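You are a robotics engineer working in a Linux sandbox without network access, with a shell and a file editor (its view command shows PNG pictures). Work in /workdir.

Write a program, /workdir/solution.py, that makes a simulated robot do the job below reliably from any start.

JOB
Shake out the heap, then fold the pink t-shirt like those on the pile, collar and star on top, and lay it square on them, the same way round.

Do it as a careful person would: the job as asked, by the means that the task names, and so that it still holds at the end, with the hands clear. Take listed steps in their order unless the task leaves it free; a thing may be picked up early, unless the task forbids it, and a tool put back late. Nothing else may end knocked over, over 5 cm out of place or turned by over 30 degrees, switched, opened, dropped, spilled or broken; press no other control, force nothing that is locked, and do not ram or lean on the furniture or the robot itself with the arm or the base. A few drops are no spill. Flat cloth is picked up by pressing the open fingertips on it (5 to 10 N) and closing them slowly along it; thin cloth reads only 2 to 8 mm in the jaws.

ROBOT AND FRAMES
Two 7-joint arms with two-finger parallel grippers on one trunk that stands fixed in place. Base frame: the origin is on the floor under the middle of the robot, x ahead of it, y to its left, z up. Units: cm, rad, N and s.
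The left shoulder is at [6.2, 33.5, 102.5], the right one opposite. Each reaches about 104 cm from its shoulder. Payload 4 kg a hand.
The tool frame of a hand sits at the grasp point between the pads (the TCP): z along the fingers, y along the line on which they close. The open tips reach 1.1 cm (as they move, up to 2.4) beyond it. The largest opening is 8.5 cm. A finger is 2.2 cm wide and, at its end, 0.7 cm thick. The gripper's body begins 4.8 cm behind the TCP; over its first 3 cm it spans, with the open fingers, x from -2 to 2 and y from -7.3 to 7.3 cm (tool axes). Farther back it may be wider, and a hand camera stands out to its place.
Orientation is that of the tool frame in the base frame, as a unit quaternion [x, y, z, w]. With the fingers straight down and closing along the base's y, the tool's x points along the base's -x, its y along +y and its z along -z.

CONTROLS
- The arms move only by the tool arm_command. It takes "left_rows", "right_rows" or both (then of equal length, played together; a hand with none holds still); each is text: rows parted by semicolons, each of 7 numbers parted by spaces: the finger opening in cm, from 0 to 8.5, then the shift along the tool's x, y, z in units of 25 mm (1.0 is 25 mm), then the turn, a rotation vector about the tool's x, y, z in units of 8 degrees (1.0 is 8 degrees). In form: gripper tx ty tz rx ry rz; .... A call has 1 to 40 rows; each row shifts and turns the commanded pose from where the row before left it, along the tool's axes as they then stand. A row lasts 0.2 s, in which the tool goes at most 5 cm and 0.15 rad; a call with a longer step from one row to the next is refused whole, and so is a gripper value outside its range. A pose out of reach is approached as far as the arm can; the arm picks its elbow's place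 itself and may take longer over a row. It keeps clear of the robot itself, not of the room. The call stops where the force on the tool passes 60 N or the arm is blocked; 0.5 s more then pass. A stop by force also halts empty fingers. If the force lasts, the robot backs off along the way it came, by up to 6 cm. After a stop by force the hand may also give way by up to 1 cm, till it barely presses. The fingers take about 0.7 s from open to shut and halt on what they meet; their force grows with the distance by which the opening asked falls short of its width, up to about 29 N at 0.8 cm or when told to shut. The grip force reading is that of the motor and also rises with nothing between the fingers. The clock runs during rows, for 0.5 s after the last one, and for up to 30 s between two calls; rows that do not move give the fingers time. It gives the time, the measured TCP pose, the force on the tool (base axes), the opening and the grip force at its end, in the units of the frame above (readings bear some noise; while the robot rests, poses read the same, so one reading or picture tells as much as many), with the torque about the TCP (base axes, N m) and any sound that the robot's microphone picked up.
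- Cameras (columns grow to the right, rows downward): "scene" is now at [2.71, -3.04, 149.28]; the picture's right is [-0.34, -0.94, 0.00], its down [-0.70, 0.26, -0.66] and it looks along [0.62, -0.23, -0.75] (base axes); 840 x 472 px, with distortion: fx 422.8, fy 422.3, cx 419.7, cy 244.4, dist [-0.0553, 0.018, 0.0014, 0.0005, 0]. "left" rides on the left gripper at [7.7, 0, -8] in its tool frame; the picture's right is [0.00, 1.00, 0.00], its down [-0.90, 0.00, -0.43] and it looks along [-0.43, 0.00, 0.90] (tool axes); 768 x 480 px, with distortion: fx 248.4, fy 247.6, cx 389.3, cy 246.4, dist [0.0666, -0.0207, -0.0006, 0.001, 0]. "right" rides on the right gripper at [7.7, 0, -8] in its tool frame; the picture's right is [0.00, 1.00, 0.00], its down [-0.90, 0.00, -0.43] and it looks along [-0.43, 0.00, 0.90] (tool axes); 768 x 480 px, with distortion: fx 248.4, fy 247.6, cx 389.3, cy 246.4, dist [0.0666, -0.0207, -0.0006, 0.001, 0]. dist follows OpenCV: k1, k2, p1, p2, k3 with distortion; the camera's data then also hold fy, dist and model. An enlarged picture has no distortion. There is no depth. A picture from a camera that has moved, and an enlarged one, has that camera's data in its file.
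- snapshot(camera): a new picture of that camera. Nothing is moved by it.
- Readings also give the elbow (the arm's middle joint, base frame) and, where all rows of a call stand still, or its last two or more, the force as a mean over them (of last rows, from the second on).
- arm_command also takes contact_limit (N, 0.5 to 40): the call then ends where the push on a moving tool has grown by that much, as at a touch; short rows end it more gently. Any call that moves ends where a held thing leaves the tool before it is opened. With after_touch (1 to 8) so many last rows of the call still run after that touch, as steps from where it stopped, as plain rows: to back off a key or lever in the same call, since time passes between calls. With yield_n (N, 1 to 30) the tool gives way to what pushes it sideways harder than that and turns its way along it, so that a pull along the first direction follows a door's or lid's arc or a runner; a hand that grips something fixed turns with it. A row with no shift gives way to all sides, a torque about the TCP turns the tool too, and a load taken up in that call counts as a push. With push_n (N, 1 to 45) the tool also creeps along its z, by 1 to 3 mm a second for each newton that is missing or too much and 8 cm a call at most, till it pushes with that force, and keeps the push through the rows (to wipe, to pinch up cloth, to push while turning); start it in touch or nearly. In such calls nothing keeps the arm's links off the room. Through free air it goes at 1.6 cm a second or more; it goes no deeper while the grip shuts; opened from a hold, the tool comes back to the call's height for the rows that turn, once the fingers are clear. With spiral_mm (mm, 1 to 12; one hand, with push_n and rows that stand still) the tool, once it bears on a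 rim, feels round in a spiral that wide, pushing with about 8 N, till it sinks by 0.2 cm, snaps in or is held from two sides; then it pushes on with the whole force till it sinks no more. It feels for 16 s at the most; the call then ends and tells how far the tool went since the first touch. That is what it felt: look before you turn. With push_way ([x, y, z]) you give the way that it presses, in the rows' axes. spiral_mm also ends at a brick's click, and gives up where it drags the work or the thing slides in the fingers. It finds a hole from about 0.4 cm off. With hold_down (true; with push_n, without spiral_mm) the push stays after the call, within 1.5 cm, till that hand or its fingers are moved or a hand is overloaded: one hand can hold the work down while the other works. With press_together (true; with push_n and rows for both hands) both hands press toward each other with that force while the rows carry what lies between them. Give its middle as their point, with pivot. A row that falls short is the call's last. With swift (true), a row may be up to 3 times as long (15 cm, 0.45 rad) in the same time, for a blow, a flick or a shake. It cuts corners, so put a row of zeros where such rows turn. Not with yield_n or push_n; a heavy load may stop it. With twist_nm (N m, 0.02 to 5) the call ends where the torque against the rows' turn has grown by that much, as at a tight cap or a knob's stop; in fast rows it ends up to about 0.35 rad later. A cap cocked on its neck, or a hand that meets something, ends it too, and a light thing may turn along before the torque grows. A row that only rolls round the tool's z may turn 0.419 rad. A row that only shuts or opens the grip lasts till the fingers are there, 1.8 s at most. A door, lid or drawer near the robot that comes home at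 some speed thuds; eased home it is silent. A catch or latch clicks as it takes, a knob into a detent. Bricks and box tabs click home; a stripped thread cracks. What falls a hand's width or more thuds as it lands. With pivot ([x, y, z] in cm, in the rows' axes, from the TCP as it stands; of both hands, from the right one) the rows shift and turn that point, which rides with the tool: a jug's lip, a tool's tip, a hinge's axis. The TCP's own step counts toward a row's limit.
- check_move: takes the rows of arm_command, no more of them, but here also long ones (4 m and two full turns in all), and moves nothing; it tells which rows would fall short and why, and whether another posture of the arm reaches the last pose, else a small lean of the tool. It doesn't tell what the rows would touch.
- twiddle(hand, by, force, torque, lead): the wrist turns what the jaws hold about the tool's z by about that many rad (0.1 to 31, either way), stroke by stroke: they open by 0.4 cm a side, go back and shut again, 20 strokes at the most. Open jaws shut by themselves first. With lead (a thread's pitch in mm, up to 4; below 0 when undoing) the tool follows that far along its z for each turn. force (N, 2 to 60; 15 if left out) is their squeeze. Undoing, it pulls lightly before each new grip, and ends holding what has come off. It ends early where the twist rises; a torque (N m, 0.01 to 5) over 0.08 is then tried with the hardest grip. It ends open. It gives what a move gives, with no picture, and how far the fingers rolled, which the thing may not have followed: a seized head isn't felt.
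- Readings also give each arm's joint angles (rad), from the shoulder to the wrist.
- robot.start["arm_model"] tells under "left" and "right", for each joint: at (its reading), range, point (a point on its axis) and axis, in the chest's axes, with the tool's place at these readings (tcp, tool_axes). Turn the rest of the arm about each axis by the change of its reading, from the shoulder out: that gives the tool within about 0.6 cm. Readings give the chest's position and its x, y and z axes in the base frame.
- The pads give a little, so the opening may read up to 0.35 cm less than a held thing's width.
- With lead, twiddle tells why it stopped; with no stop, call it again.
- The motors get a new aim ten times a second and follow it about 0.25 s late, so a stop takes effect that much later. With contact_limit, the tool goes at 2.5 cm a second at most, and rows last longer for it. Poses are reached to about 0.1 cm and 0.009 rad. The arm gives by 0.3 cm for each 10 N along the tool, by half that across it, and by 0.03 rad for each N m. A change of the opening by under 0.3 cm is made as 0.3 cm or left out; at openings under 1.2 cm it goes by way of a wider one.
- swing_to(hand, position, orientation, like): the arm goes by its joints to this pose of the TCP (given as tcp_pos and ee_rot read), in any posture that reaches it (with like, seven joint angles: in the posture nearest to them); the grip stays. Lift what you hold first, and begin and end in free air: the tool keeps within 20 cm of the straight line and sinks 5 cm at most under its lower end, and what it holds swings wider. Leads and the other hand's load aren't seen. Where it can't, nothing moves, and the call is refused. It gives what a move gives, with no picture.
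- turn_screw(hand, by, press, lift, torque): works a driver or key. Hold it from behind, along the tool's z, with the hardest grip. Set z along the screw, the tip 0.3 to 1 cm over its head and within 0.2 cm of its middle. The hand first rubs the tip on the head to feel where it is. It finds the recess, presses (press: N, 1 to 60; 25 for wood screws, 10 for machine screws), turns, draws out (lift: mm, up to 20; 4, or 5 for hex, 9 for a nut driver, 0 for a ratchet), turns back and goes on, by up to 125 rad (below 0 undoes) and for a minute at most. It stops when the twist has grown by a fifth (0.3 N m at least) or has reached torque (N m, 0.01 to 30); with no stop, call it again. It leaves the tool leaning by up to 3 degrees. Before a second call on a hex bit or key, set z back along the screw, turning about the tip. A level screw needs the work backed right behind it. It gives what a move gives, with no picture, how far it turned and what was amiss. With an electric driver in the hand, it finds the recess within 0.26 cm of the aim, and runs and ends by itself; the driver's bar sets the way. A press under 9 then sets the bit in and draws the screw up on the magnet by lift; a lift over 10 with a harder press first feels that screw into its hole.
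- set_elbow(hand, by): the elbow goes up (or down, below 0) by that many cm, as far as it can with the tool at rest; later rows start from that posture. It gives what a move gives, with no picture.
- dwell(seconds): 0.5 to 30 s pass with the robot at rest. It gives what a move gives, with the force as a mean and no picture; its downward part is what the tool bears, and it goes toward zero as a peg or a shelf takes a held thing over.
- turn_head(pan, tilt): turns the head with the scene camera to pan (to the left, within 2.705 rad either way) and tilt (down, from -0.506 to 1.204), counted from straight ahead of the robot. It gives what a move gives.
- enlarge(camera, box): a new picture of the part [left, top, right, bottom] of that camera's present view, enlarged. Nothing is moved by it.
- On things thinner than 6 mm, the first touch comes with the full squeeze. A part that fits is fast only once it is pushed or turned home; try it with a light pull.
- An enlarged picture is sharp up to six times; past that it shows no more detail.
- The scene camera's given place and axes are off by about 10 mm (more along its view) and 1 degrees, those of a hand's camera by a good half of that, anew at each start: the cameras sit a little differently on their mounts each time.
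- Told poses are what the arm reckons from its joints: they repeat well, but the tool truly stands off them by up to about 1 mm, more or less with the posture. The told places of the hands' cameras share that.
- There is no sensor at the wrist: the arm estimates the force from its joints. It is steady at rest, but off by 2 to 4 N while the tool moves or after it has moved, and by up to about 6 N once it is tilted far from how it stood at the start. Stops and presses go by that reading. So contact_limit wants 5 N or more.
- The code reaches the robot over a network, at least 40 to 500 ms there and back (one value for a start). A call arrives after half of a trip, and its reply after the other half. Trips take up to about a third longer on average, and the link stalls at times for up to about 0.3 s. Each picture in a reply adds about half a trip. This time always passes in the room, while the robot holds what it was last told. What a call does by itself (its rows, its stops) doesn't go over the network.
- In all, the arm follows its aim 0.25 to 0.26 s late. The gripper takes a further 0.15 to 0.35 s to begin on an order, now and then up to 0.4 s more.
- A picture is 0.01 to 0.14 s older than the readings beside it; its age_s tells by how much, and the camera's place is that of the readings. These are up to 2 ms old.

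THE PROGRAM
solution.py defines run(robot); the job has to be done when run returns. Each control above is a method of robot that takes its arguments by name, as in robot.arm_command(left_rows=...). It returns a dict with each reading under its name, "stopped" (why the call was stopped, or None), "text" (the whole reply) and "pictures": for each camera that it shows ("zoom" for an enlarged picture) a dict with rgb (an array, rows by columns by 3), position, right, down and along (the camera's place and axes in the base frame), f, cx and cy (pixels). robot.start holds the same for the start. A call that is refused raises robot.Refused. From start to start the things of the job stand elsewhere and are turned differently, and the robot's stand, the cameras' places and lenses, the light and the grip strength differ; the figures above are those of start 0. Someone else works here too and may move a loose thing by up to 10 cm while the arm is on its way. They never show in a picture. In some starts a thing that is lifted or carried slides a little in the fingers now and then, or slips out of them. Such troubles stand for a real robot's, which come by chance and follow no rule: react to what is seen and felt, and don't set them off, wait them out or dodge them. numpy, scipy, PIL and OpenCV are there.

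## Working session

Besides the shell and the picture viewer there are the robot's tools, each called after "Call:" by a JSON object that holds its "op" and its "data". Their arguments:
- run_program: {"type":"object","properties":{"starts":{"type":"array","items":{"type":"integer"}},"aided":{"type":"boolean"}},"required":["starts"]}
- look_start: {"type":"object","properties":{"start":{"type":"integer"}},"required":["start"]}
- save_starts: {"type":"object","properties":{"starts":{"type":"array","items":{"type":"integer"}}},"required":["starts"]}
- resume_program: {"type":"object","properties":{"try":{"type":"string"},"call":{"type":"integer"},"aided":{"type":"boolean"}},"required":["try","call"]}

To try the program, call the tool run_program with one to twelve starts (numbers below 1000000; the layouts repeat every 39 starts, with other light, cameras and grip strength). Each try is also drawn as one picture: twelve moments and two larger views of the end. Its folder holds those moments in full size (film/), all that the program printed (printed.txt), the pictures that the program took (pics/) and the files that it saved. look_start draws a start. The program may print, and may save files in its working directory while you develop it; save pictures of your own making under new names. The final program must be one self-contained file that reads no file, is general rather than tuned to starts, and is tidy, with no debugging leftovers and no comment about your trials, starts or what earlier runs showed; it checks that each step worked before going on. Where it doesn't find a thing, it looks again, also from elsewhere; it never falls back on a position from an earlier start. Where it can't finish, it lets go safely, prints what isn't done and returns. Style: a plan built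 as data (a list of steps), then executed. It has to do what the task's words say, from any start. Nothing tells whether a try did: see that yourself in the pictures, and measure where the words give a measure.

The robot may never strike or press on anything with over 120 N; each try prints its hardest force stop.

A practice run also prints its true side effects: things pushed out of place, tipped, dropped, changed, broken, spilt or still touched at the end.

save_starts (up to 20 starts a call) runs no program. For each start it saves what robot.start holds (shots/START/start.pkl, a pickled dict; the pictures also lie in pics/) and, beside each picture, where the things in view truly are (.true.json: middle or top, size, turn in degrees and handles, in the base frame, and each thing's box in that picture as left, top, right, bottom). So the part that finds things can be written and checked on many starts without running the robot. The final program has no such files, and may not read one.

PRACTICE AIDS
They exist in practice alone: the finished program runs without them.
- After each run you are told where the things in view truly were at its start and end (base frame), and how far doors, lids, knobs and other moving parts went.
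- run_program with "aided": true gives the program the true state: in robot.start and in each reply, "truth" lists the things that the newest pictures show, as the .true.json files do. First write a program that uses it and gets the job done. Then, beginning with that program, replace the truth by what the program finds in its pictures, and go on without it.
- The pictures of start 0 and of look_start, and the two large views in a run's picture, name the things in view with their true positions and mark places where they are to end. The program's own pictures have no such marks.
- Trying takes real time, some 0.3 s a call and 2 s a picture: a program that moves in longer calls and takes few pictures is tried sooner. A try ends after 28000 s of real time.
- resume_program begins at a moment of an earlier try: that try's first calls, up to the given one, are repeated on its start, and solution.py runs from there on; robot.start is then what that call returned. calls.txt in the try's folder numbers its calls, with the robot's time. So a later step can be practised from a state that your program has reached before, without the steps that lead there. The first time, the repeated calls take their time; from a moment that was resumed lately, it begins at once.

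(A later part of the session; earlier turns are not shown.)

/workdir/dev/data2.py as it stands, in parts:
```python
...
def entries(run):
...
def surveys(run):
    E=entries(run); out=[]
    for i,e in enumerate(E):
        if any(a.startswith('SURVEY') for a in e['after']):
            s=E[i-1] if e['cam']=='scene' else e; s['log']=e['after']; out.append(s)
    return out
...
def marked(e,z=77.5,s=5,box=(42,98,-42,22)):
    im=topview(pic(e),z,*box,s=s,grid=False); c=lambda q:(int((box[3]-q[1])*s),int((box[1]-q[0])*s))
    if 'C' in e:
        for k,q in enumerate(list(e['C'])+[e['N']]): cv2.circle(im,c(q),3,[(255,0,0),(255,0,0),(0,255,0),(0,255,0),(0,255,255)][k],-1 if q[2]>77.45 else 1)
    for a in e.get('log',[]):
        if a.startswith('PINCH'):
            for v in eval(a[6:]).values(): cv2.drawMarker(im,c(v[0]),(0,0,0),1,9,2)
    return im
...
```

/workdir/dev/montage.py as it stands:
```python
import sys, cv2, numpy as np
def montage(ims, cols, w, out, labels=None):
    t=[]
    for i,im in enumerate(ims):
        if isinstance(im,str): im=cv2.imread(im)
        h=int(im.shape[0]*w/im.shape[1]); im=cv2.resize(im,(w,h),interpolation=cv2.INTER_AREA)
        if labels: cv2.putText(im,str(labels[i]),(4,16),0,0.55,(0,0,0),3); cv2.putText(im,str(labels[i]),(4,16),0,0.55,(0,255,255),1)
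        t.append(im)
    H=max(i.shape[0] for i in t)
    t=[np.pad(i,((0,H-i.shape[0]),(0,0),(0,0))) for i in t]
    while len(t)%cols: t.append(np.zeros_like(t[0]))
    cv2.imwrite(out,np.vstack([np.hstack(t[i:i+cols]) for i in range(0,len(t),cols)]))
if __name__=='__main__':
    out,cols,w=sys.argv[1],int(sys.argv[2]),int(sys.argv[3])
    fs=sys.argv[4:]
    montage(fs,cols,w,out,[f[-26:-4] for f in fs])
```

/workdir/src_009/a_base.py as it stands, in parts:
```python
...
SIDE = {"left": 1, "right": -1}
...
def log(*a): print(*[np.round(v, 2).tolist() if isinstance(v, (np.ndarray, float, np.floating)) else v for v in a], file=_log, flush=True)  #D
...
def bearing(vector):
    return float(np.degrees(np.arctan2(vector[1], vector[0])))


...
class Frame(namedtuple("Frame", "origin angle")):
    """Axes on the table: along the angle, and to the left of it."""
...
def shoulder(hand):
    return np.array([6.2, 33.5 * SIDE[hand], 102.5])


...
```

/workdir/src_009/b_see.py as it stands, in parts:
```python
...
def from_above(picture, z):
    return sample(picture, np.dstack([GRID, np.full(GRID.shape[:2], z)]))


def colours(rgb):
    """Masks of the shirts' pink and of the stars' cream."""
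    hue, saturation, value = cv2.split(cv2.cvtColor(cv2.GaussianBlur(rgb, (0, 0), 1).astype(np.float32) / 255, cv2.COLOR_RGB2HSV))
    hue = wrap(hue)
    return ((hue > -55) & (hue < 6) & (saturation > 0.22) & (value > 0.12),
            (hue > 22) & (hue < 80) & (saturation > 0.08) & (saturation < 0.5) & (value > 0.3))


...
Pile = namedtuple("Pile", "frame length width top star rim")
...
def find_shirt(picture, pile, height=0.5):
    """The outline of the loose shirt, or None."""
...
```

View /workdir/view/a.png

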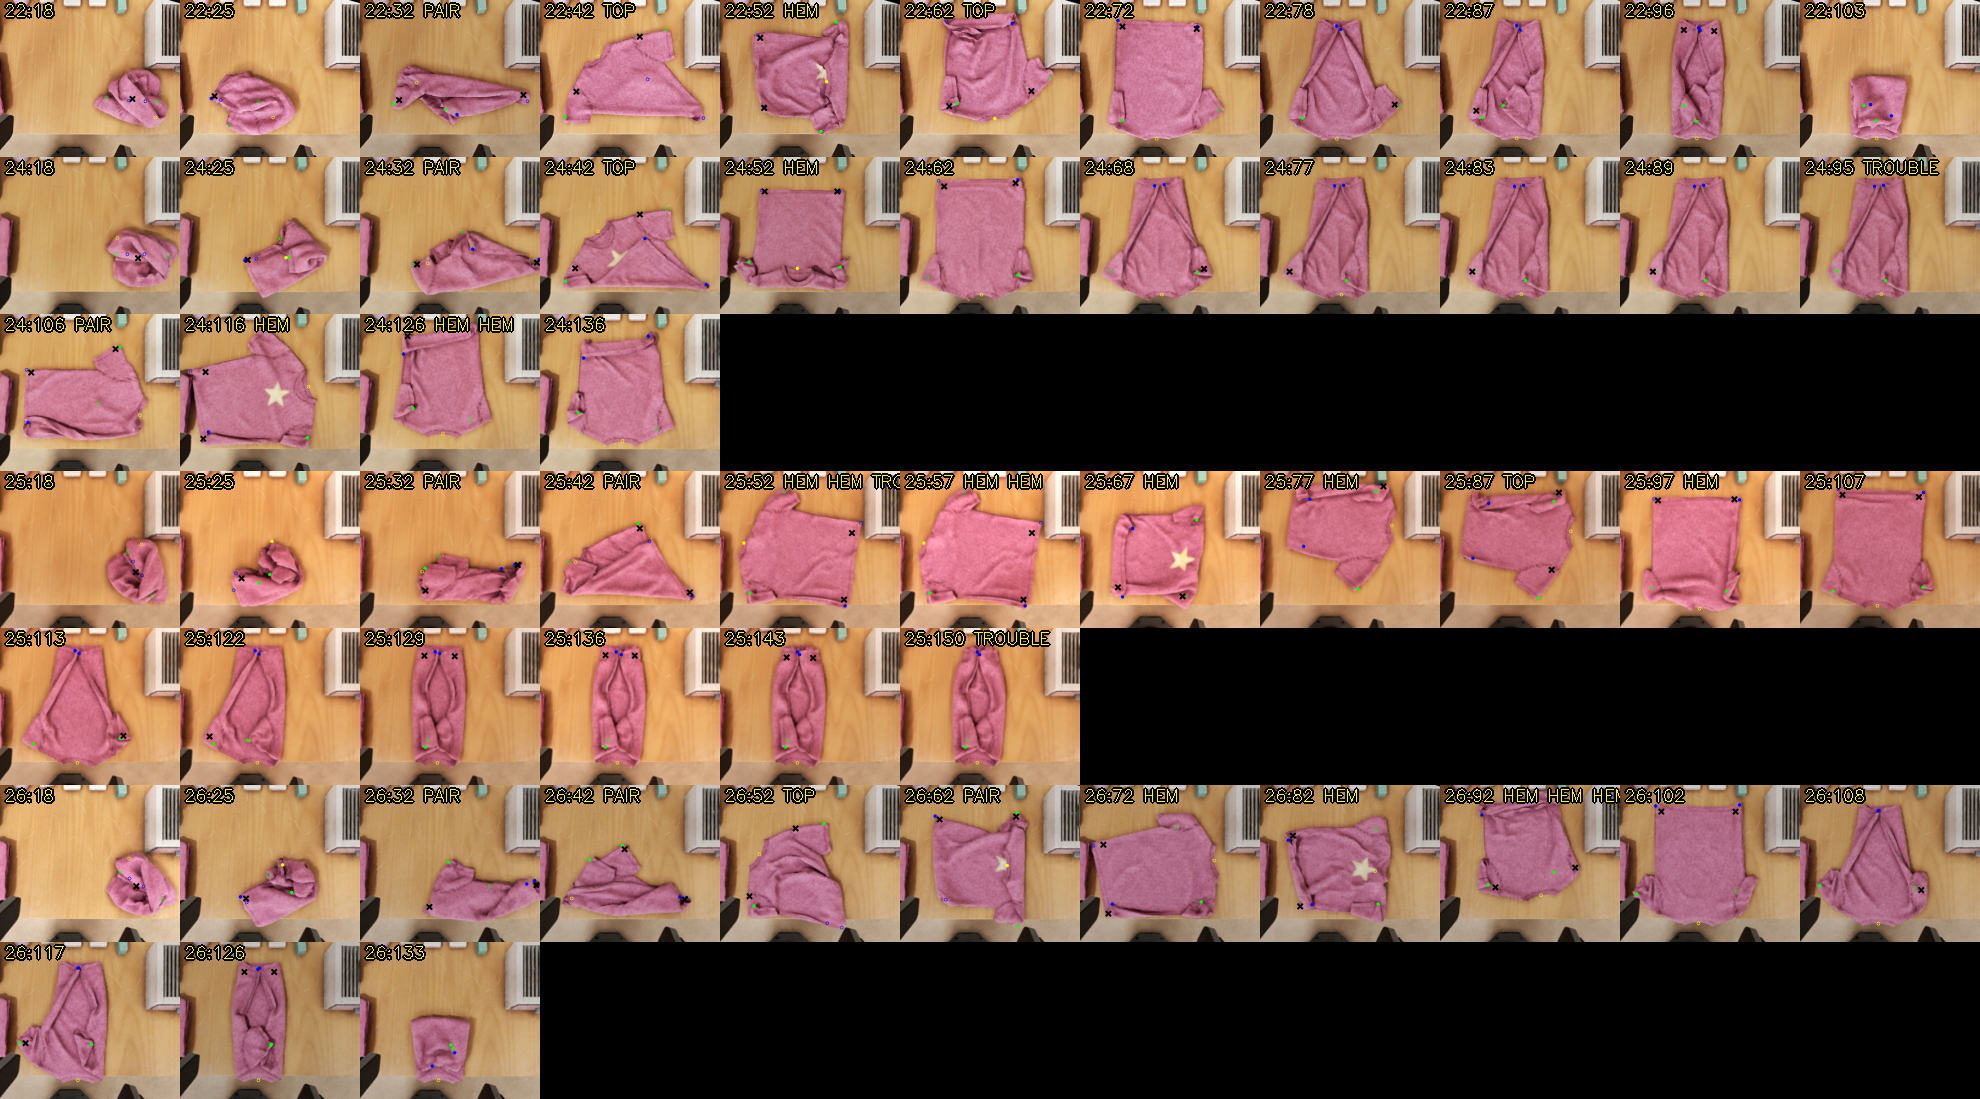

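View /workdir/view/b.png

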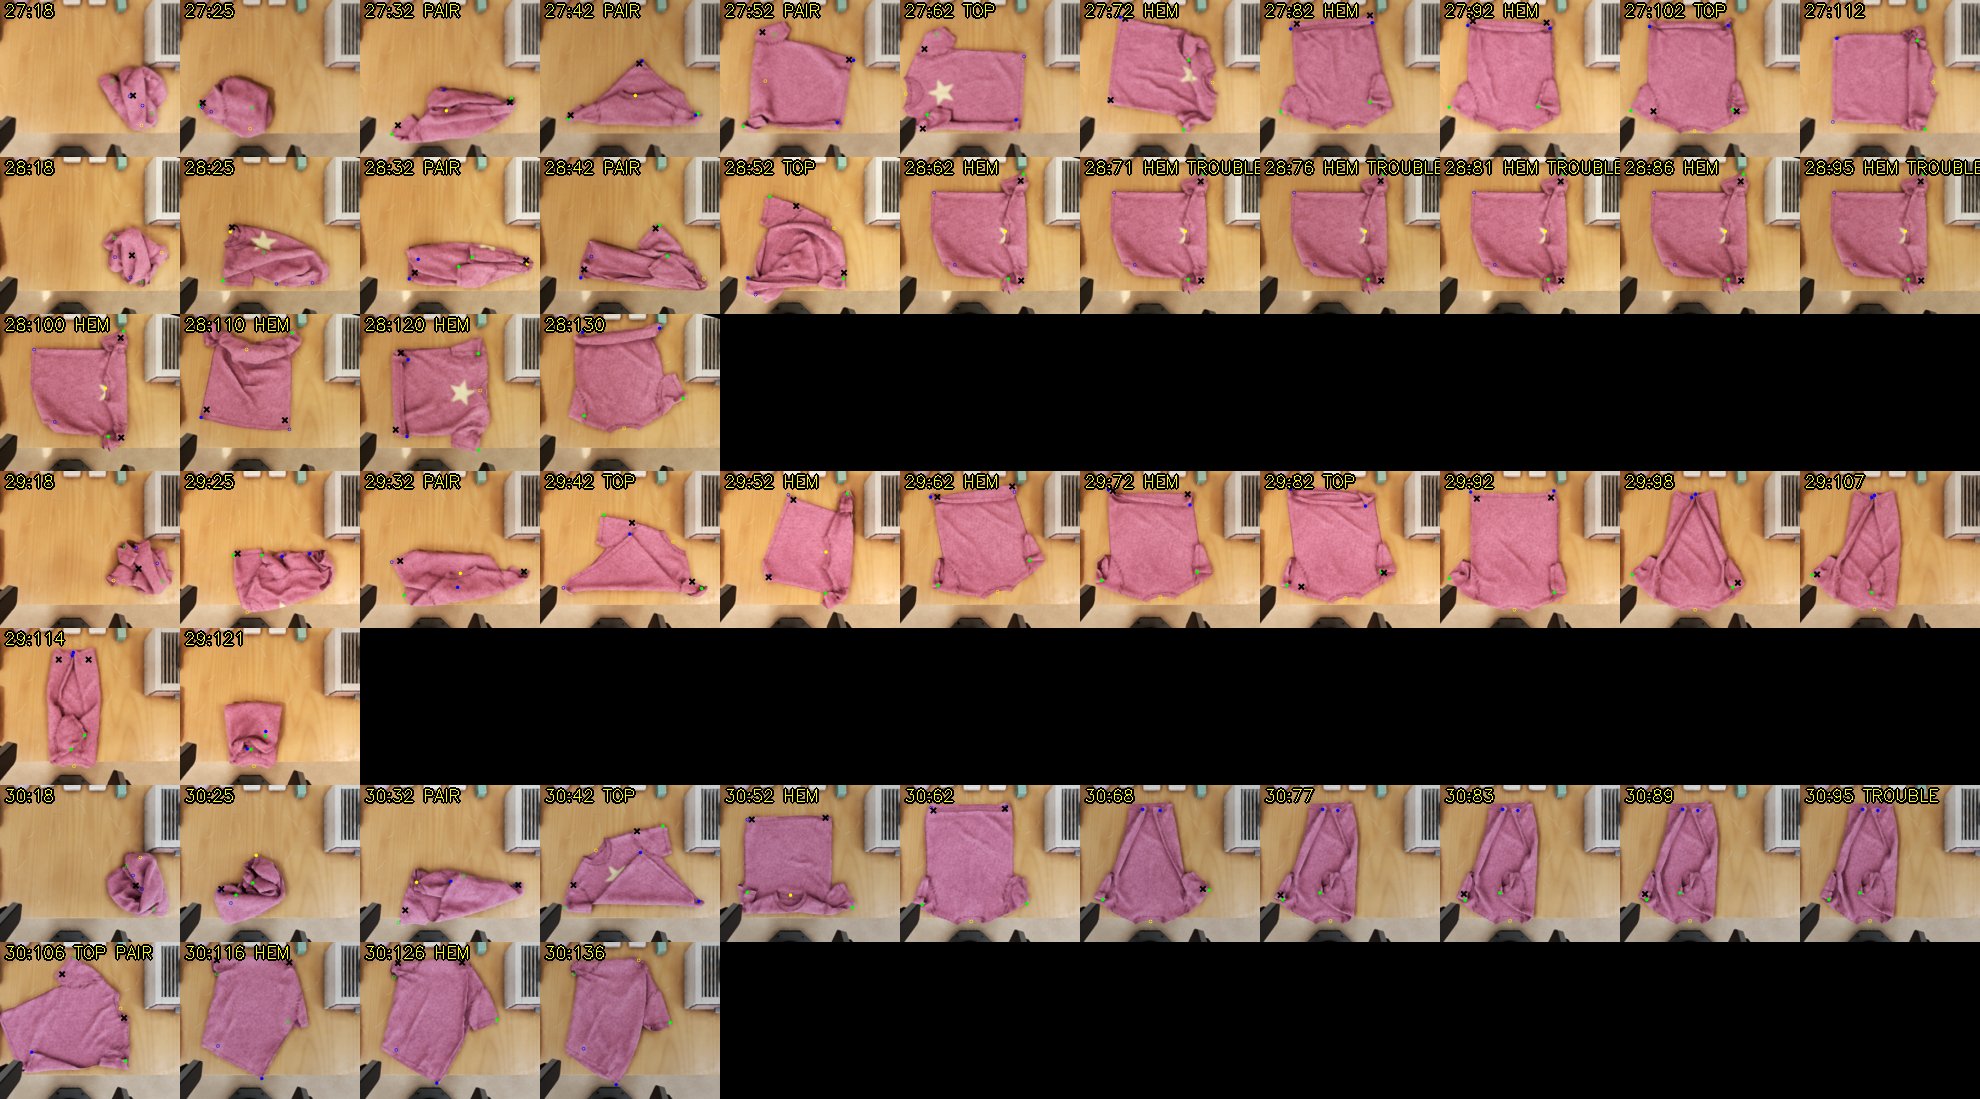

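View /workdir/view/c.png

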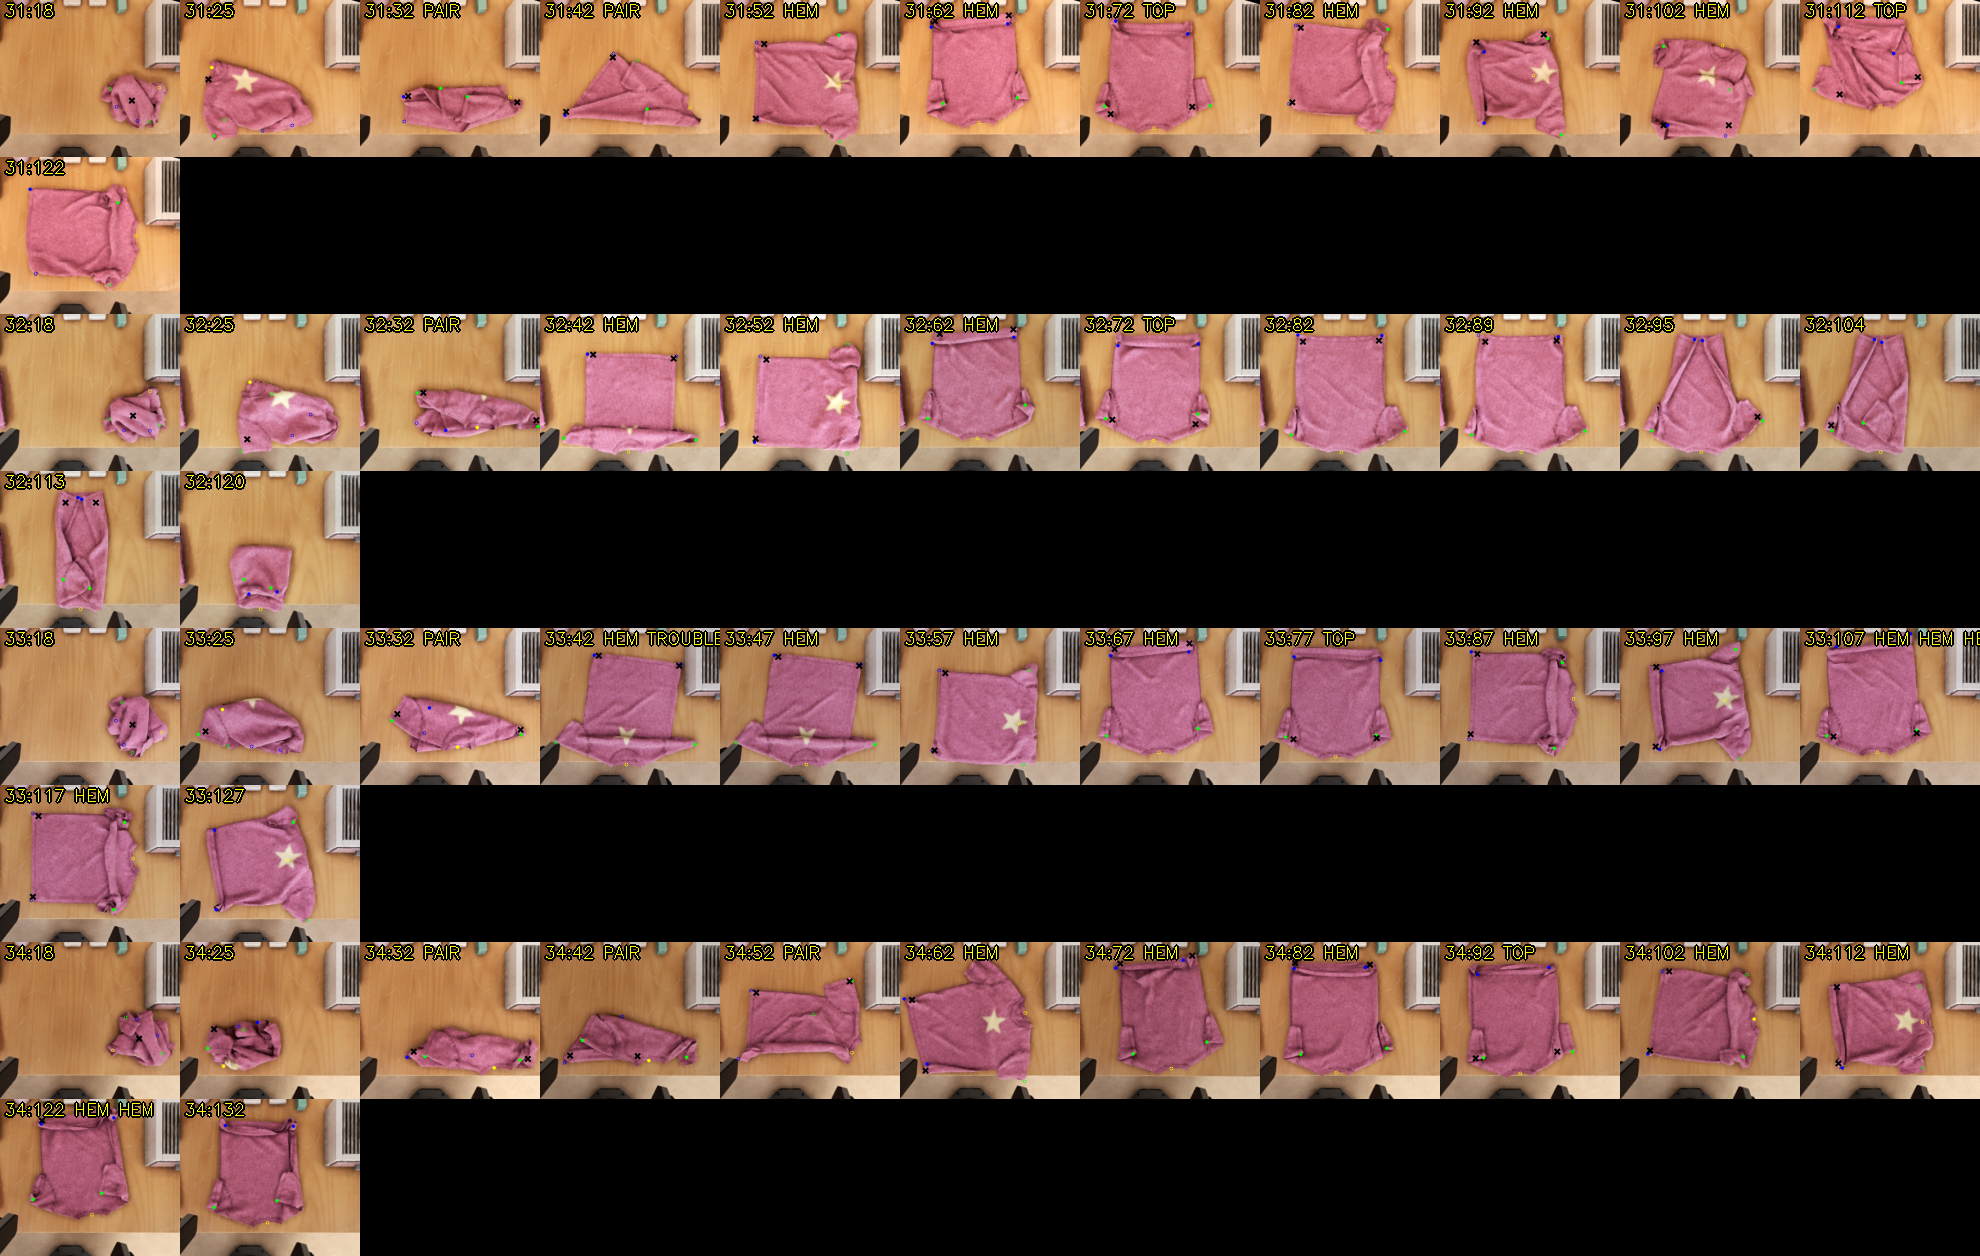

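```bash
cd /workdir/dev; cat > v_bundle.py <<'E'
import data2,sys,numpy as np,cv2
from montage import montage
ims=[];lab=[]
for r in sys.argv[2:]:
    run='/workdir/runs/'+r
    S=data2.surveys(run)
    idx=[i for i,e in enumerate(S) if any(a.startswith('BUNDLE') for a in e['log']) and e['step'].startswith('fold the hem')]
    for i in idx[-1:]:
        ims.append(data2.marked(S[i-1],78.0,11,(44,96,-20,12))); lab.append(r[-2:]+':%d'%S[i-1]['call'])
        ims.append(data2.marked(S[i],79.5,11,(44,96,-20,12))); lab.append(r[-2:]+':%d'%S[i]['call'])
montage(ims,8,250,sys.argv[1],lab)
E
python v_bundle.py /workdir/view/a.png 009_start22 009_start26 009_start29 009_start32; cd ../runs; for s in 22 26 29 32; do echo == $s; grep -E "^(pile|BUNDLE|NEAT|FLAP|EDGES|STACKED)" 009_start$s/log.txt | tail -12 | cut -c1-220; done
```

```text
== 22
EDGES left [6.6, 8.8, 7.9, 7.0, 5.8, 4.1, 2.5, 1.3, 0.9, 0.2, -0.2, -0.6] 43.0 [1.0, 0.7]
EDGES right [-0.2, -0.2, -0.1, 0.0, 0.2, -0.1, 0.3, 0.5, 0.1, -0.2, -0.8, -1.4] 43.0 [1.0, 0.7]
FLAP left 2.0 1.3
FLAP left -0.21 0.3
EDGES left [0.5, 0.6, 0.6, 0.7, 0.8, 0.6, 0.7, 0.8, 0.6, 0.4, -0.2, -0.8] 42.8 [1.0, 1.0]
EDGES right [-0.5, -0.3, -0.1, 0.0, 0.2, -0.1, 0.3, 0.5, 0.1, -0.2, -0.8, -1.4] 42.8 [1.0, 1.0]
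BUNDLE [21.77, 0.3] -0.48 18.6 -1.3 0.96 42.0
BUNDLE [12.34, 0.07] -0.94 -0.3 -0.4 0.96 23.2
pile [66.99, 29.36] 8.55 21.3 18.2 81.13 star [-2.68, 0.11] 38.5
pile [67.39, 29.65] 7.77 23.6 19.7 84.31 star [-0.35, -0.64] 39.44
NEAT? rise 3.18 edges 1.72 size 2.3 1.5 sticks 0.21 star [2.76, -0.52] centre [0.44, 0.23] turn -0.78
STACKED False
== 26
EDGES left [5.5, 9.1, 11.5, 13.5, 10.6, 4.2, 2.5, 0.8, 0.2, -0.3, -1.0, -1.5] 43.1 [0.8, 1.1]
EDGES right [0.2, 0.4, 0.4, 0.7, 1.2, 1.2, 1.3, 1.2, 1.2, 0.9, 0.4, -0.1] 43.1 [0.8, 1.1]
FLAP left -2.18 0.6
FLAP left -3.2 0.25
EDGES left [-0.3, -0.0, 0.2, 0.5, 0.7, 0.7, 1.0, 0.8, 0.5, -0.0, -0.8, -1.3] 43.1 [0.8, 1.3]
EDGES right [-0.1, -0.1, 0.2, 0.4, 0.7, 0.9, 0.9, 0.9, 0.7, 0.4, -0.1, -0.6] 43.1 [0.8, 1.3]
BUNDLE [21.83, 0.03] -0.42 18.7 -1.1 0.96 42.1
BUNDLE [12.42, -0.53] -1.08 0.2 -0.3 0.96 23.6
pile [67.17, 27.44] -1.26 21.4 18.0 81.68 star [-2.57, 0.21] 38.56
pile [67.32, 28.15] 2.59 23.2 18.7 84.74 star [-0.15, -0.18] 39.25
NEAT? rise 3.07 edges 1.82 size 1.8 0.7 sticks 0.25 star [2.57, 0.32] centre [0.13, 0.72] turn 3.85
STACKED False
== 29
FLAP right -1.53 0.25
EDGES left [6.9, 10.2, 12.5, 12.3, 9.1, 3.1, 1.8, 1.3, 0.5, 0.1, -0.4, -0.9] 42.5 [0.9, 0.9]
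EDGES right [-0.3, -0.1, 0.1, 0.4, 0.6, 0.8, 1.0, 0.8, 0.6, 0.3, -0.2, -0.7] 42.5 [0.9, 0.9]
EDGES left [6.9, 10.2, 12.5, 12.3, 9.1, 3.1, 1.8, 1.3, 0.5, 0.1, -0.4, -0.9] 42.5 [0.9, 0.9]
EDGES right [-0.3, -0.1, 0.1, 0.4, 0.6, 0.8, 1.0, 0.8, 0.6, 0.3, -0.2, -0.7] 42.5 [0.9, 0.9]
FLAP left -3.5 0.2
EDGES left [-0.1, 0.2, 0.2, 0.2, 0.5, 0.3, 0.8, 0.9, 0.5, 0.3, -0.4, -0.9] 42.3 [0.7, 1.2]
EDGES right [-0.3, -0.1, 0.1, 0.4, 0.6, 0.6, 0.8, 0.8, 0.6, 0.3, -0.2, -0.7] 42.3 [0.7, 1.2]
BUNDLE [21.62, -0.1] -0.67 18.1 -1.3 0.97 41.5
BUNDLE [12.5, 0.16] -0.88 -0.1 -0.8 0.97 23.5
pile [66.12, 31.8] -0.44 21.6 18.3 80.35 star [-2.68, 0.1] 39.75
STACKED False
== 32
EDGES left [6.8, 10.6, 10.6, 8.8, 7.0, 4.7, 3.2, 2.4, 1.9, 1.1, 0.6, 0.1] 42.5 [0.5, 1.0]
EDGES right [-0.2, 0.1, 0.4, 0.6, 0.9, 1.2, 1.2, 1.5, 1.2, 1.0, 0.3, -0.2] 42.5 [0.5, 1.0]
EDGES left [6.8, 10.6, 10.6, 8.8, 7.0, 4.7, 3.2, 2.4, 1.9, 1.1, 0.6, 0.1] 42.5 [0.5, 1.0]
EDGES right [-0.2, 0.1, 0.4, 0.6, 0.9, 1.2, 1.2, 1.5, 1.2, 1.0, 0.3, -0.2] 42.5 [0.5, 1.0]
FLAP left -1.1 1.0
FLAP left -2.8 0.2
EDGES left [0.3, 0.3, -0.0, -0.0, -0.1, -0.1, -0.1, -0.1, 0.1, 0.4, 0.1, -0.4] 42.5 [0.4, 1.2]
EDGES right [-0.4, 0.1, 0.4, 0.6, 0.9, 1.2, 1.2, 1.5, 1.2, 1.0, 0.3, 0.0] 42.5 [0.4, 1.2]
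BUNDLE [21.71, -0.37] -1.61 18.1 -1.1 0.98 41.7
BUNDLE [12.59, 0.16] -3.79 -0.2 1.1 0.94 23.3
pile [67.24, 29.29] 9.9 21.7 18.6 80.23 star [-2.76, 0.21] 38.56
STACKED False
```

View /workdir/view/a.png

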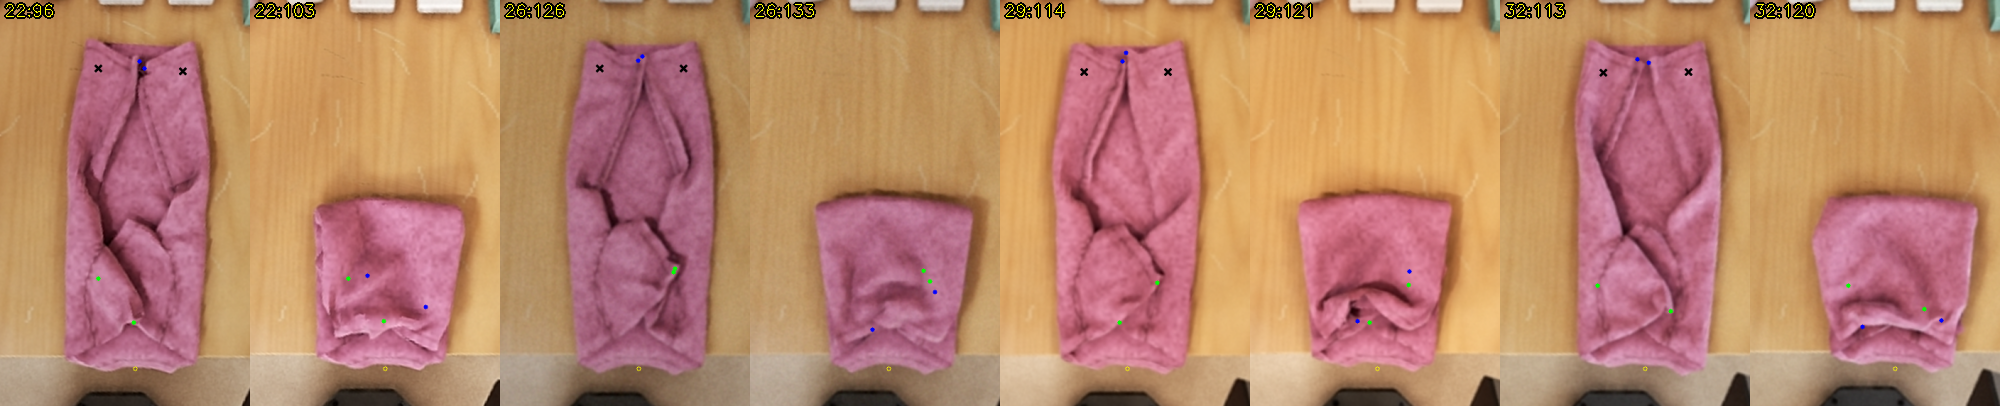

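```bash
cd /workdir/runs; cat > ../dev/pinches.py <<'E'
import re,sys
for run in sys.argv[1:]:
    L=open(run+'/log.txt').read().splitlines(); step=''
    for i,l in enumerate(L):
        if l.startswith('STEP'): step=l[5:]
        if l.startswith('PINCH') and not step.startswith(('shake','spread')):
            m=next(x for x in L[i+1:] if x.startswith('#'))
            hs=eval(l[6:]); o=''
            for h in hs:
                r=re.search(h[0]+r':\[(.*?)\] g(\S+) F\[(.*?)\]',m)
                o+=f" | {h[0]} z{r[1].split(',')[2]} g{r[2]} F[{r[3]}]"
            print(run.split('start')[-1],m.split()[0],step[:14],o)
E
python ../dev/pinches.py 009_start22 009_start24 009_start25 009_start26 009_start29 009_start30 009_start32 | sort -k3,5 -s; cat ../dev/t4.py
```

```text
22 #98 fold the hem t  | l z 79.84 g0.16 F[-0.5, 1.9, 3.1] | r z 79.84 g0.43 F[-0.5, -0.3, 4.5]
25 #131 fold the hem t  | l z 79.94 g0.0 F[1.6, 0.0, 1.1] | r z 79.88 g0.21 F[-1.1, -0.3, 2.4]
25 #138 fold the hem t  | l z 79.87 g0.0 F[1.2, -1.8, 1.2] | r z 79.78 g0.15 F[-0.9, -1.2, 3.0]
25 #145 fold the hem t  | l z 79.93 g0.0 F[1.6, -1.0, 0.8] | r z 79.88 g0.15 F[-0.3, -1.8, 1.6]
26 #128 fold the hem t  | l z 79.96 g0.17 F[1.0, 1.8, 5.1] | r z 79.9 g0.21 F[1.2, -1.7, 3.5]
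29 #116 fold the hem t  | l z 79.93 g0.26 F[-0.2, -0.1, 2.3] | r z 79.94 g0.19 F[1.4, -1.1, 2.8]
32 #115 fold the hem t  | l z 79.98 g0.43 F[1.1, 0.5, 2.5] | r z 79.95 g0.27 F[2.1, -0.7, 4.5]
22 #89 fold the left   | l z 79.76 g0.43 F[0.1, 2.3, 5.3]
24 #79 fold the left   | l z 79.74 g0.0 F[0.5, 3.9, 6.9]
24 #85 fold the left   | l z 79.76 g0.0 F[-0.8, 3.3, 6.6]
24 #91 fold the left   | l z 79.73 g0.0 F[-0.3, 2.4, 5.4]
25 #124 fold the left   | l z 79.82 g0.21 F[-0.7, 1.9, 4.5]
26 #119 fold the left   | l z 79.64 g0.24 F[-0.1, 1.5, 4.7]
29 #109 fold the left   | l z 79.63 g0.19 F[0.6, -0.2, 2.8]
30 #79 fold the left   | l z 79.77 g0.0 F[2.3, 3.4, 5.8]
30 #85 fold the left   | l z 79.78 g0.0 F[1.1, 2.3, 6.5]
30 #91 fold the left   | l z 79.77 g0.0 F[0.6, 3.4, 8.2]
32 #106 fold the left   | l z 79.8 g0.32 F[0.2, 2.1, 6.6]
22 #80 fold the right  | r z 79.58 g0.19 F[0.9, -1.3, 4.0]
24 #70 fold the right  | r z 79.8 g0.29 F[0.2, -2.7, 5.7]
25 #115 fold the right  | r z 79.77 g0.21 F[0.1, -2.7, 5.1]
26 #110 fold the right  | r z 79.8 g0.17 F[0.2, -3.6, 8.4]
29 #100 fold the right  | r z 79.78 g0.48 F[1.1, -2.1, 5.8]
30 #70 fold the right  | r z 79.71 g0.36 F[-1.1, -1.7, 4.3]
32 #97 fold the right  | r z 79.63 g0.16 F[2.0, -0.7, 4.7]
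22 #109 lay it on the   | l z 80.23 g0.84 F[1.0, 0.5, 4.5] | r z 80.46 g0.81 F[1.0, 1.4, 8.5]
26 #139 lay it on the   | l z 80.33 g0.8 F[4.2, 1.0, 7.8] | r z 80.36 g0.73 F[3.8, -0.3, 9.7]
29 #127 lay it on the   | l z 80.38 g0.7 F[3.7, -0.5, 5.2] | r z 80.43 g0.7 F[2.6, 0.7, 8.5]
32 #126 lay it on the   | l z 80.38 g0.92 F[3.4, 0.7, 6.4] | r z 80.28 g0.76 F[1.1, -0.4, 6.9]
22 #74 turn the hem's  | l z 79.7 g0.19 F[-0.4, 0.4, 1.0] | r z 79.68 g0.27 F[-0.7, 1.0, 4.7]
24 #64 turn the hem's  | l z 79.71 g0.21 F[0.5, 2.1, 3.5] | r z 79.78 g0.21 F[0.2, 0.5, 3.0]
25 #109 turn the hem's  | l z 79.75 g0.21 F[0.7, -0.2, 2.5] | r z 79.73 g0.21 F[-1.7, -1.5, 2.0]
26 #104 turn the hem's  | l z 79.86 g0.21 F[1.1, 0.5, 3.6] | r z 79.87 g0.21 F[-0.6, -2.8, 3.7]
29 #94 turn the hem's  | l z 79.84 g0.19 F[-0.2, 0.9, 1.9] | r z 79.77 g0.19 F[-0.7, -1.8, 2.4]
30 #64 turn the hem's  | l z 79.69 g0.36 F[0.9, 4.3, 4.3] | r z 79.81 g0.21 F[-1.2, -3.5, 1.3]
32 #84 turn the hem's  | l z 79.86 g0.0 F[0.1, 1.1, 1.3] | r z 79.77 g0.0 F[1.2, -2.0, 4.4]
32 #91 turn the hem's  | l z 79.85 g0.19 F[0.3, -0.3, 1.2] | r z 79.72 g0.19 F[1.4, -0.6, 3.3]
from fake2 import *
if 'v' not in sys.argv: S.log=lambda *a:None
for py,yaw,px,n in ((22.5,0,65.5,22),(39,-8,68,0),(39,11,68,13),(25,-11,68,39),(23.4,5,66,24),(26,7,67,24),(28,0,66,24)):
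  for sl in ('full',):
    print('==',py,yaw,sl); R,J=job(py,yaw,px,n); F=S.Frame(J.lane.place((S.HEM_X-44.5,0)),J.lane.angle); J.holds=['hem']
    R.tag='forwards'; J.lay_forwards(27)
    J.now=outline(body(sl,sl),F); assert J.lies_flat(); T=[R.t]; J.flap_edge=lambda h:9.9
    R.tag='corners'; J.fold_corners(); T.append(R.t)
    R.tag='right'; J.fold_side('right',1.4); T.append(R.t); J.now=outline(body(sl,'in'),F)
    R.tag='left'; J.fold_side('left',2.2); T.append(R.t); J.now=outline(body('in','in'),F)
    R.tag='hem'; J.fold_hem(); T.append(R.t); J.now=outline(body('in','in',22.5),F)
    R.tag='stack'; J.stack(); J.clear_hands(); T.append(R.t); print('   times',np.diff(T).round(), F.origin.round(1), round(F.angle,1))
```

```bash
cd /workdir/dev; cat > v_pinch.py <<'E'
import data2,sys,numpy as np,cv2
from montage import montage
ims=[];lab=[]
for r in sys.argv[3:]:
    E=data2.entries('/workdir/runs/'+r)
    for i,e in enumerate(E):
        if e['step'].startswith(sys.argv[2]) and e['cam'] in('left','right') and (any(b.startswith('PINCH') for b in e['before']) or (e['cam']=='right' and any(b.startswith('PINCH') for b in E[i-1]['before']))):
            ims.append(cv2.imread(e['file'])[150:450,215:565]); lab.append(f"{r[-2:]}:{e['call']} {e['cam']}")
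montage(ims,6,330,sys.argv[1],lab)
E
python v_pinch.py /workdir/view/a.png "fold the hem" 009_start22 009_start26 009_start29 009_start32 009_start25
```

```text
(no output)
```

View /workdir/view/a.png

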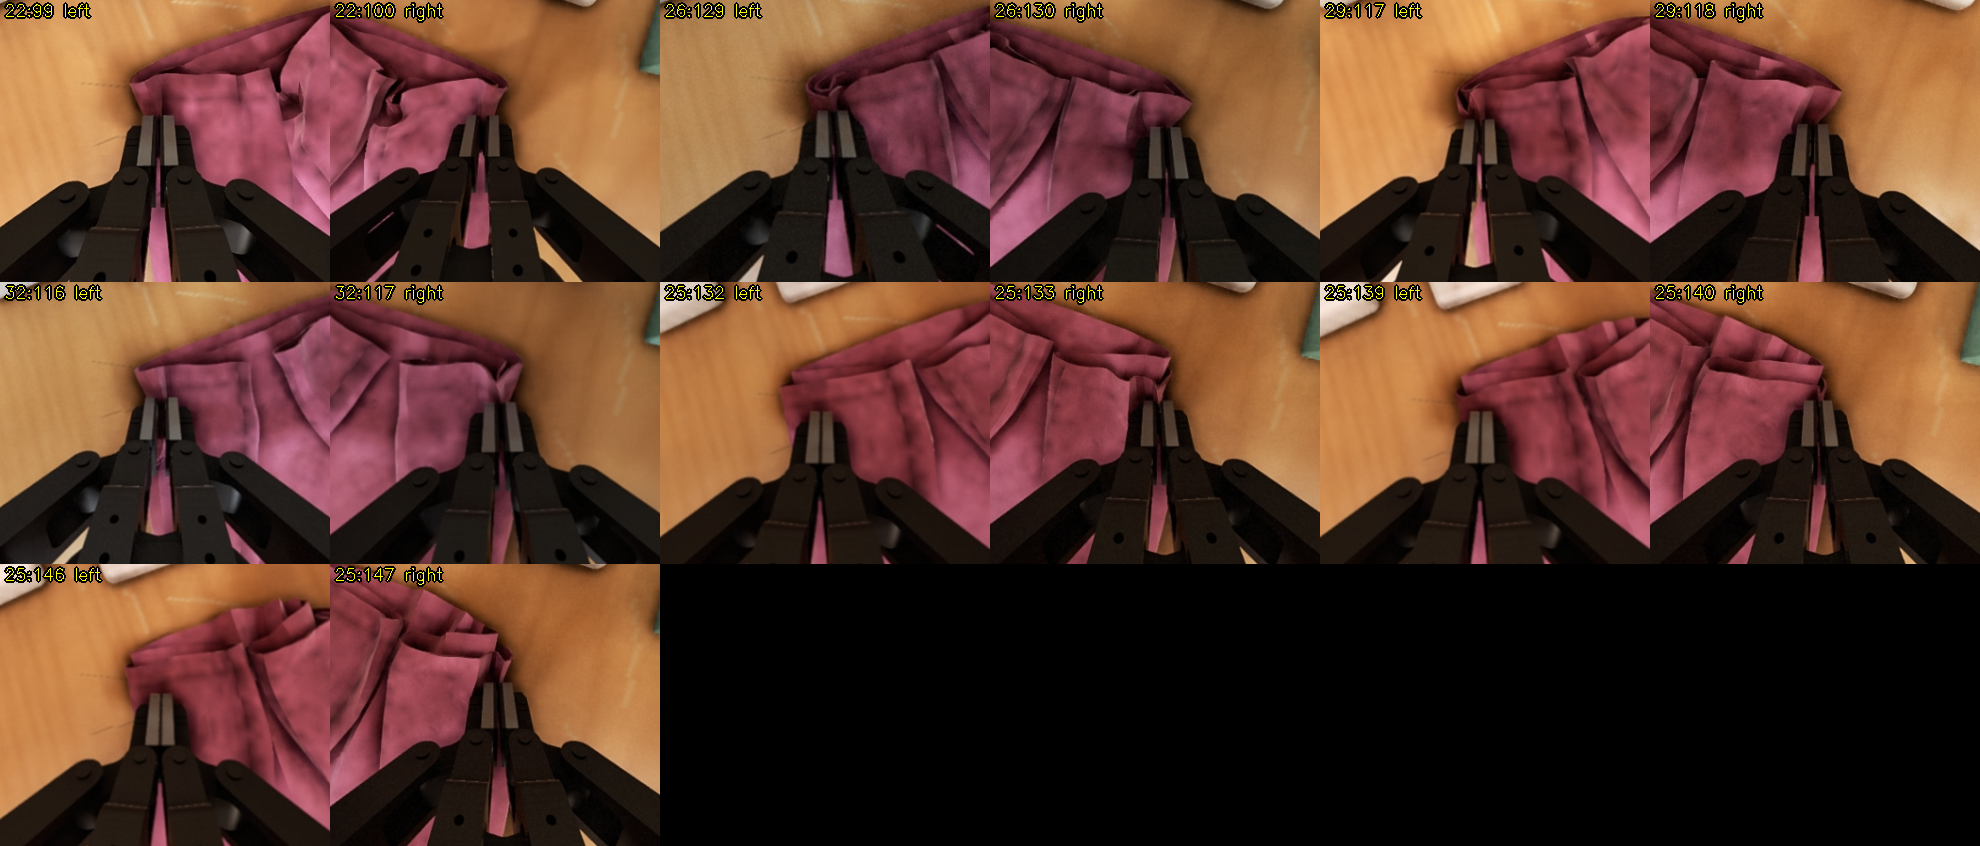

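```bash
cd /workdir/runs; grep -h -A0 "MISSED" 009_*/log.txt 006_*/log.txt | grep -i "reach" | cut -c1-420 | head -12; cd ../dev; cat > bear.py <<'E'
import re,sys,glob,numpy as np
sys.path.insert(0,'/workdir'); import solution as S
out=[]
for run in sorted(glob.glob('/workdir/runs/009_*')):
    L=open(run+'/log.txt').read().splitlines()
    for i,l in enumerate(L):
        if l.startswith('PINCH'):
            j=next(k for k in range(i+1,len(L)) if L[k].startswith('#'))
            for h,(xy,z,hd) in eval(l[6:]).items():
                w=np.r_[xy,77]-33.4*np.array(z); d=w-S.shoulder(h)
                out.append((round(S.SIDE[h]*S.bearing(d),1),h,run[-2:],L[j].split()[0],xy,hd,w.round().tolist(),'MISS' if 'MISSED' in L[j+1] else ''))
for o in sorted(out)[:24]: print(*o)
E
python bear.py
```

```text
-49.2 right 33 #27 [61.1, 12.9] -34 [52.0, 19.0, 108.0] 
-47.1 left 25 #54 [52.2, -22.1] 85 [53.0, -16.0, 110.0] MISS
-47.0 left 25 #59 [52.2, -21.8] 85 [53.0, -16.0, 110.0] 
-47.0 left 25 #89 [62.8, -17.7] -13 [52.0, -15.0, 108.0] 
-45.5 left 28 #102 [53.9, -21.1] 87 [54.0, -15.0, 110.0] 
-45.5 left 28 #64 [53.9, -21.1] 87 [54.0, -15.0, 110.0] MISS
-45.5 left 28 #73 [53.9, -21.1] 87 [54.0, -15.0, 110.0] MISS
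-45.5 left 28 #78 [53.9, -21.1] 87 [54.0, -15.0, 110.0] MISS
-45.5 left 28 #83 [53.9, -21.1] 87 [54.0, -15.0, 110.0] MISS
-45.5 left 28 #88 [53.9, -21.1] 87 [54.0, -15.0, 110.0] MISS
-45.5 left 28 #97 [53.9, -21.1] 87 [54.0, -15.0, 110.0] MISS
-43.2 right 32 #27 [53.3, -1.9] -10 [42.0, 0.0, 108.0] 
-41.3 right 24 #118 [53.5, 13.8] -91 [54.0, 8.0, 110.0] 
-41.3 right 27 #64 [52.2, 14.0] -75 [54.0, 8.0, 110.0] 
-40.2 right 34 #64 [52.2, 12.9] -61 [55.0, 8.0, 110.0] 
-39.8 right 26 #74 [52.2, 12.0] -61 [55.0, 7.0, 110.0] 
-39.7 left 26 #34 [54.6, -2.6] -7 [49.0, -2.0, 110.0] 
-39.5 left 25 #34 [55.3, -1.3] 9 [50.0, -2.0, 110.0] 
-38.5 right 30 #98 [58.8, 13.8] -94 [58.0, 8.0, 110.0] MISS
-38.4 right 27 #27 [61.4, 14.0] 70 [59.0, 9.0, 110.0] 
-37.5 right 32 #54 [53.5, 9.3] -79 [55.0, 4.0, 110.0] 
-37.5 right 33 #59 [54.3, 9.8] -79 [55.0, 4.0, 110.0] 
-36.9 right 30 #27 [60.9, 7.4] 37 [56.0, 4.0, 110.0] 
-36.7 right 34 #104 [59.4, 11.3] -95 [59.0, 6.0, 110.0] 
```

```bash
cd /workdir/dev; cat > t9.py <<'E'
import sys,glob,re,pickle,numpy as np
sys.path.insert(0,'/workdir'); import solution as S, data2
S.log=lambda *a:None
D=[]
for run in sorted(glob.glob('/workdir/runs/'+sys.argv[1]+'_*')):
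    ln=[l for l in open(run+'/log.txt') if l.startswith('pile')][0]; v=[float(x) for x in re.findall(r'-?[\d.]+',ln)]
    pile=S.Pile(S.Frame(np.array(v[:2]),v[2]),v[3],v[4],v[5],None,None)
    for e in data2.surveys(run)[2:]:
        if not e['step'].startswith(('spread','shake')): continue
        o=S.find_shirt(data2.pic(e),pile)
        if o is None: continue
        pink,_=S.colours(S.from_above(data2.pic(e),77.5))
        D.append(dict(tag=f"{run.split('start')[-1]}:{e['call']}",mask=o.mask&pink,pile=pile[:4],C=e.get('C'),N=e.get('N'),log=e['log'],before=e['before']))
for d in D: d['pile']=(tuple(d['pile'][0]),*d['pile'][1:])
pickle.dump(D,open(f'/workdir/dev/masks{sys.argv[1]}.pkl','wb')); print(len(D))
E
time python t9.py 009
```

```text
105
real	0m5.625s
user	0m5.296s
sys	0m0.772s
```

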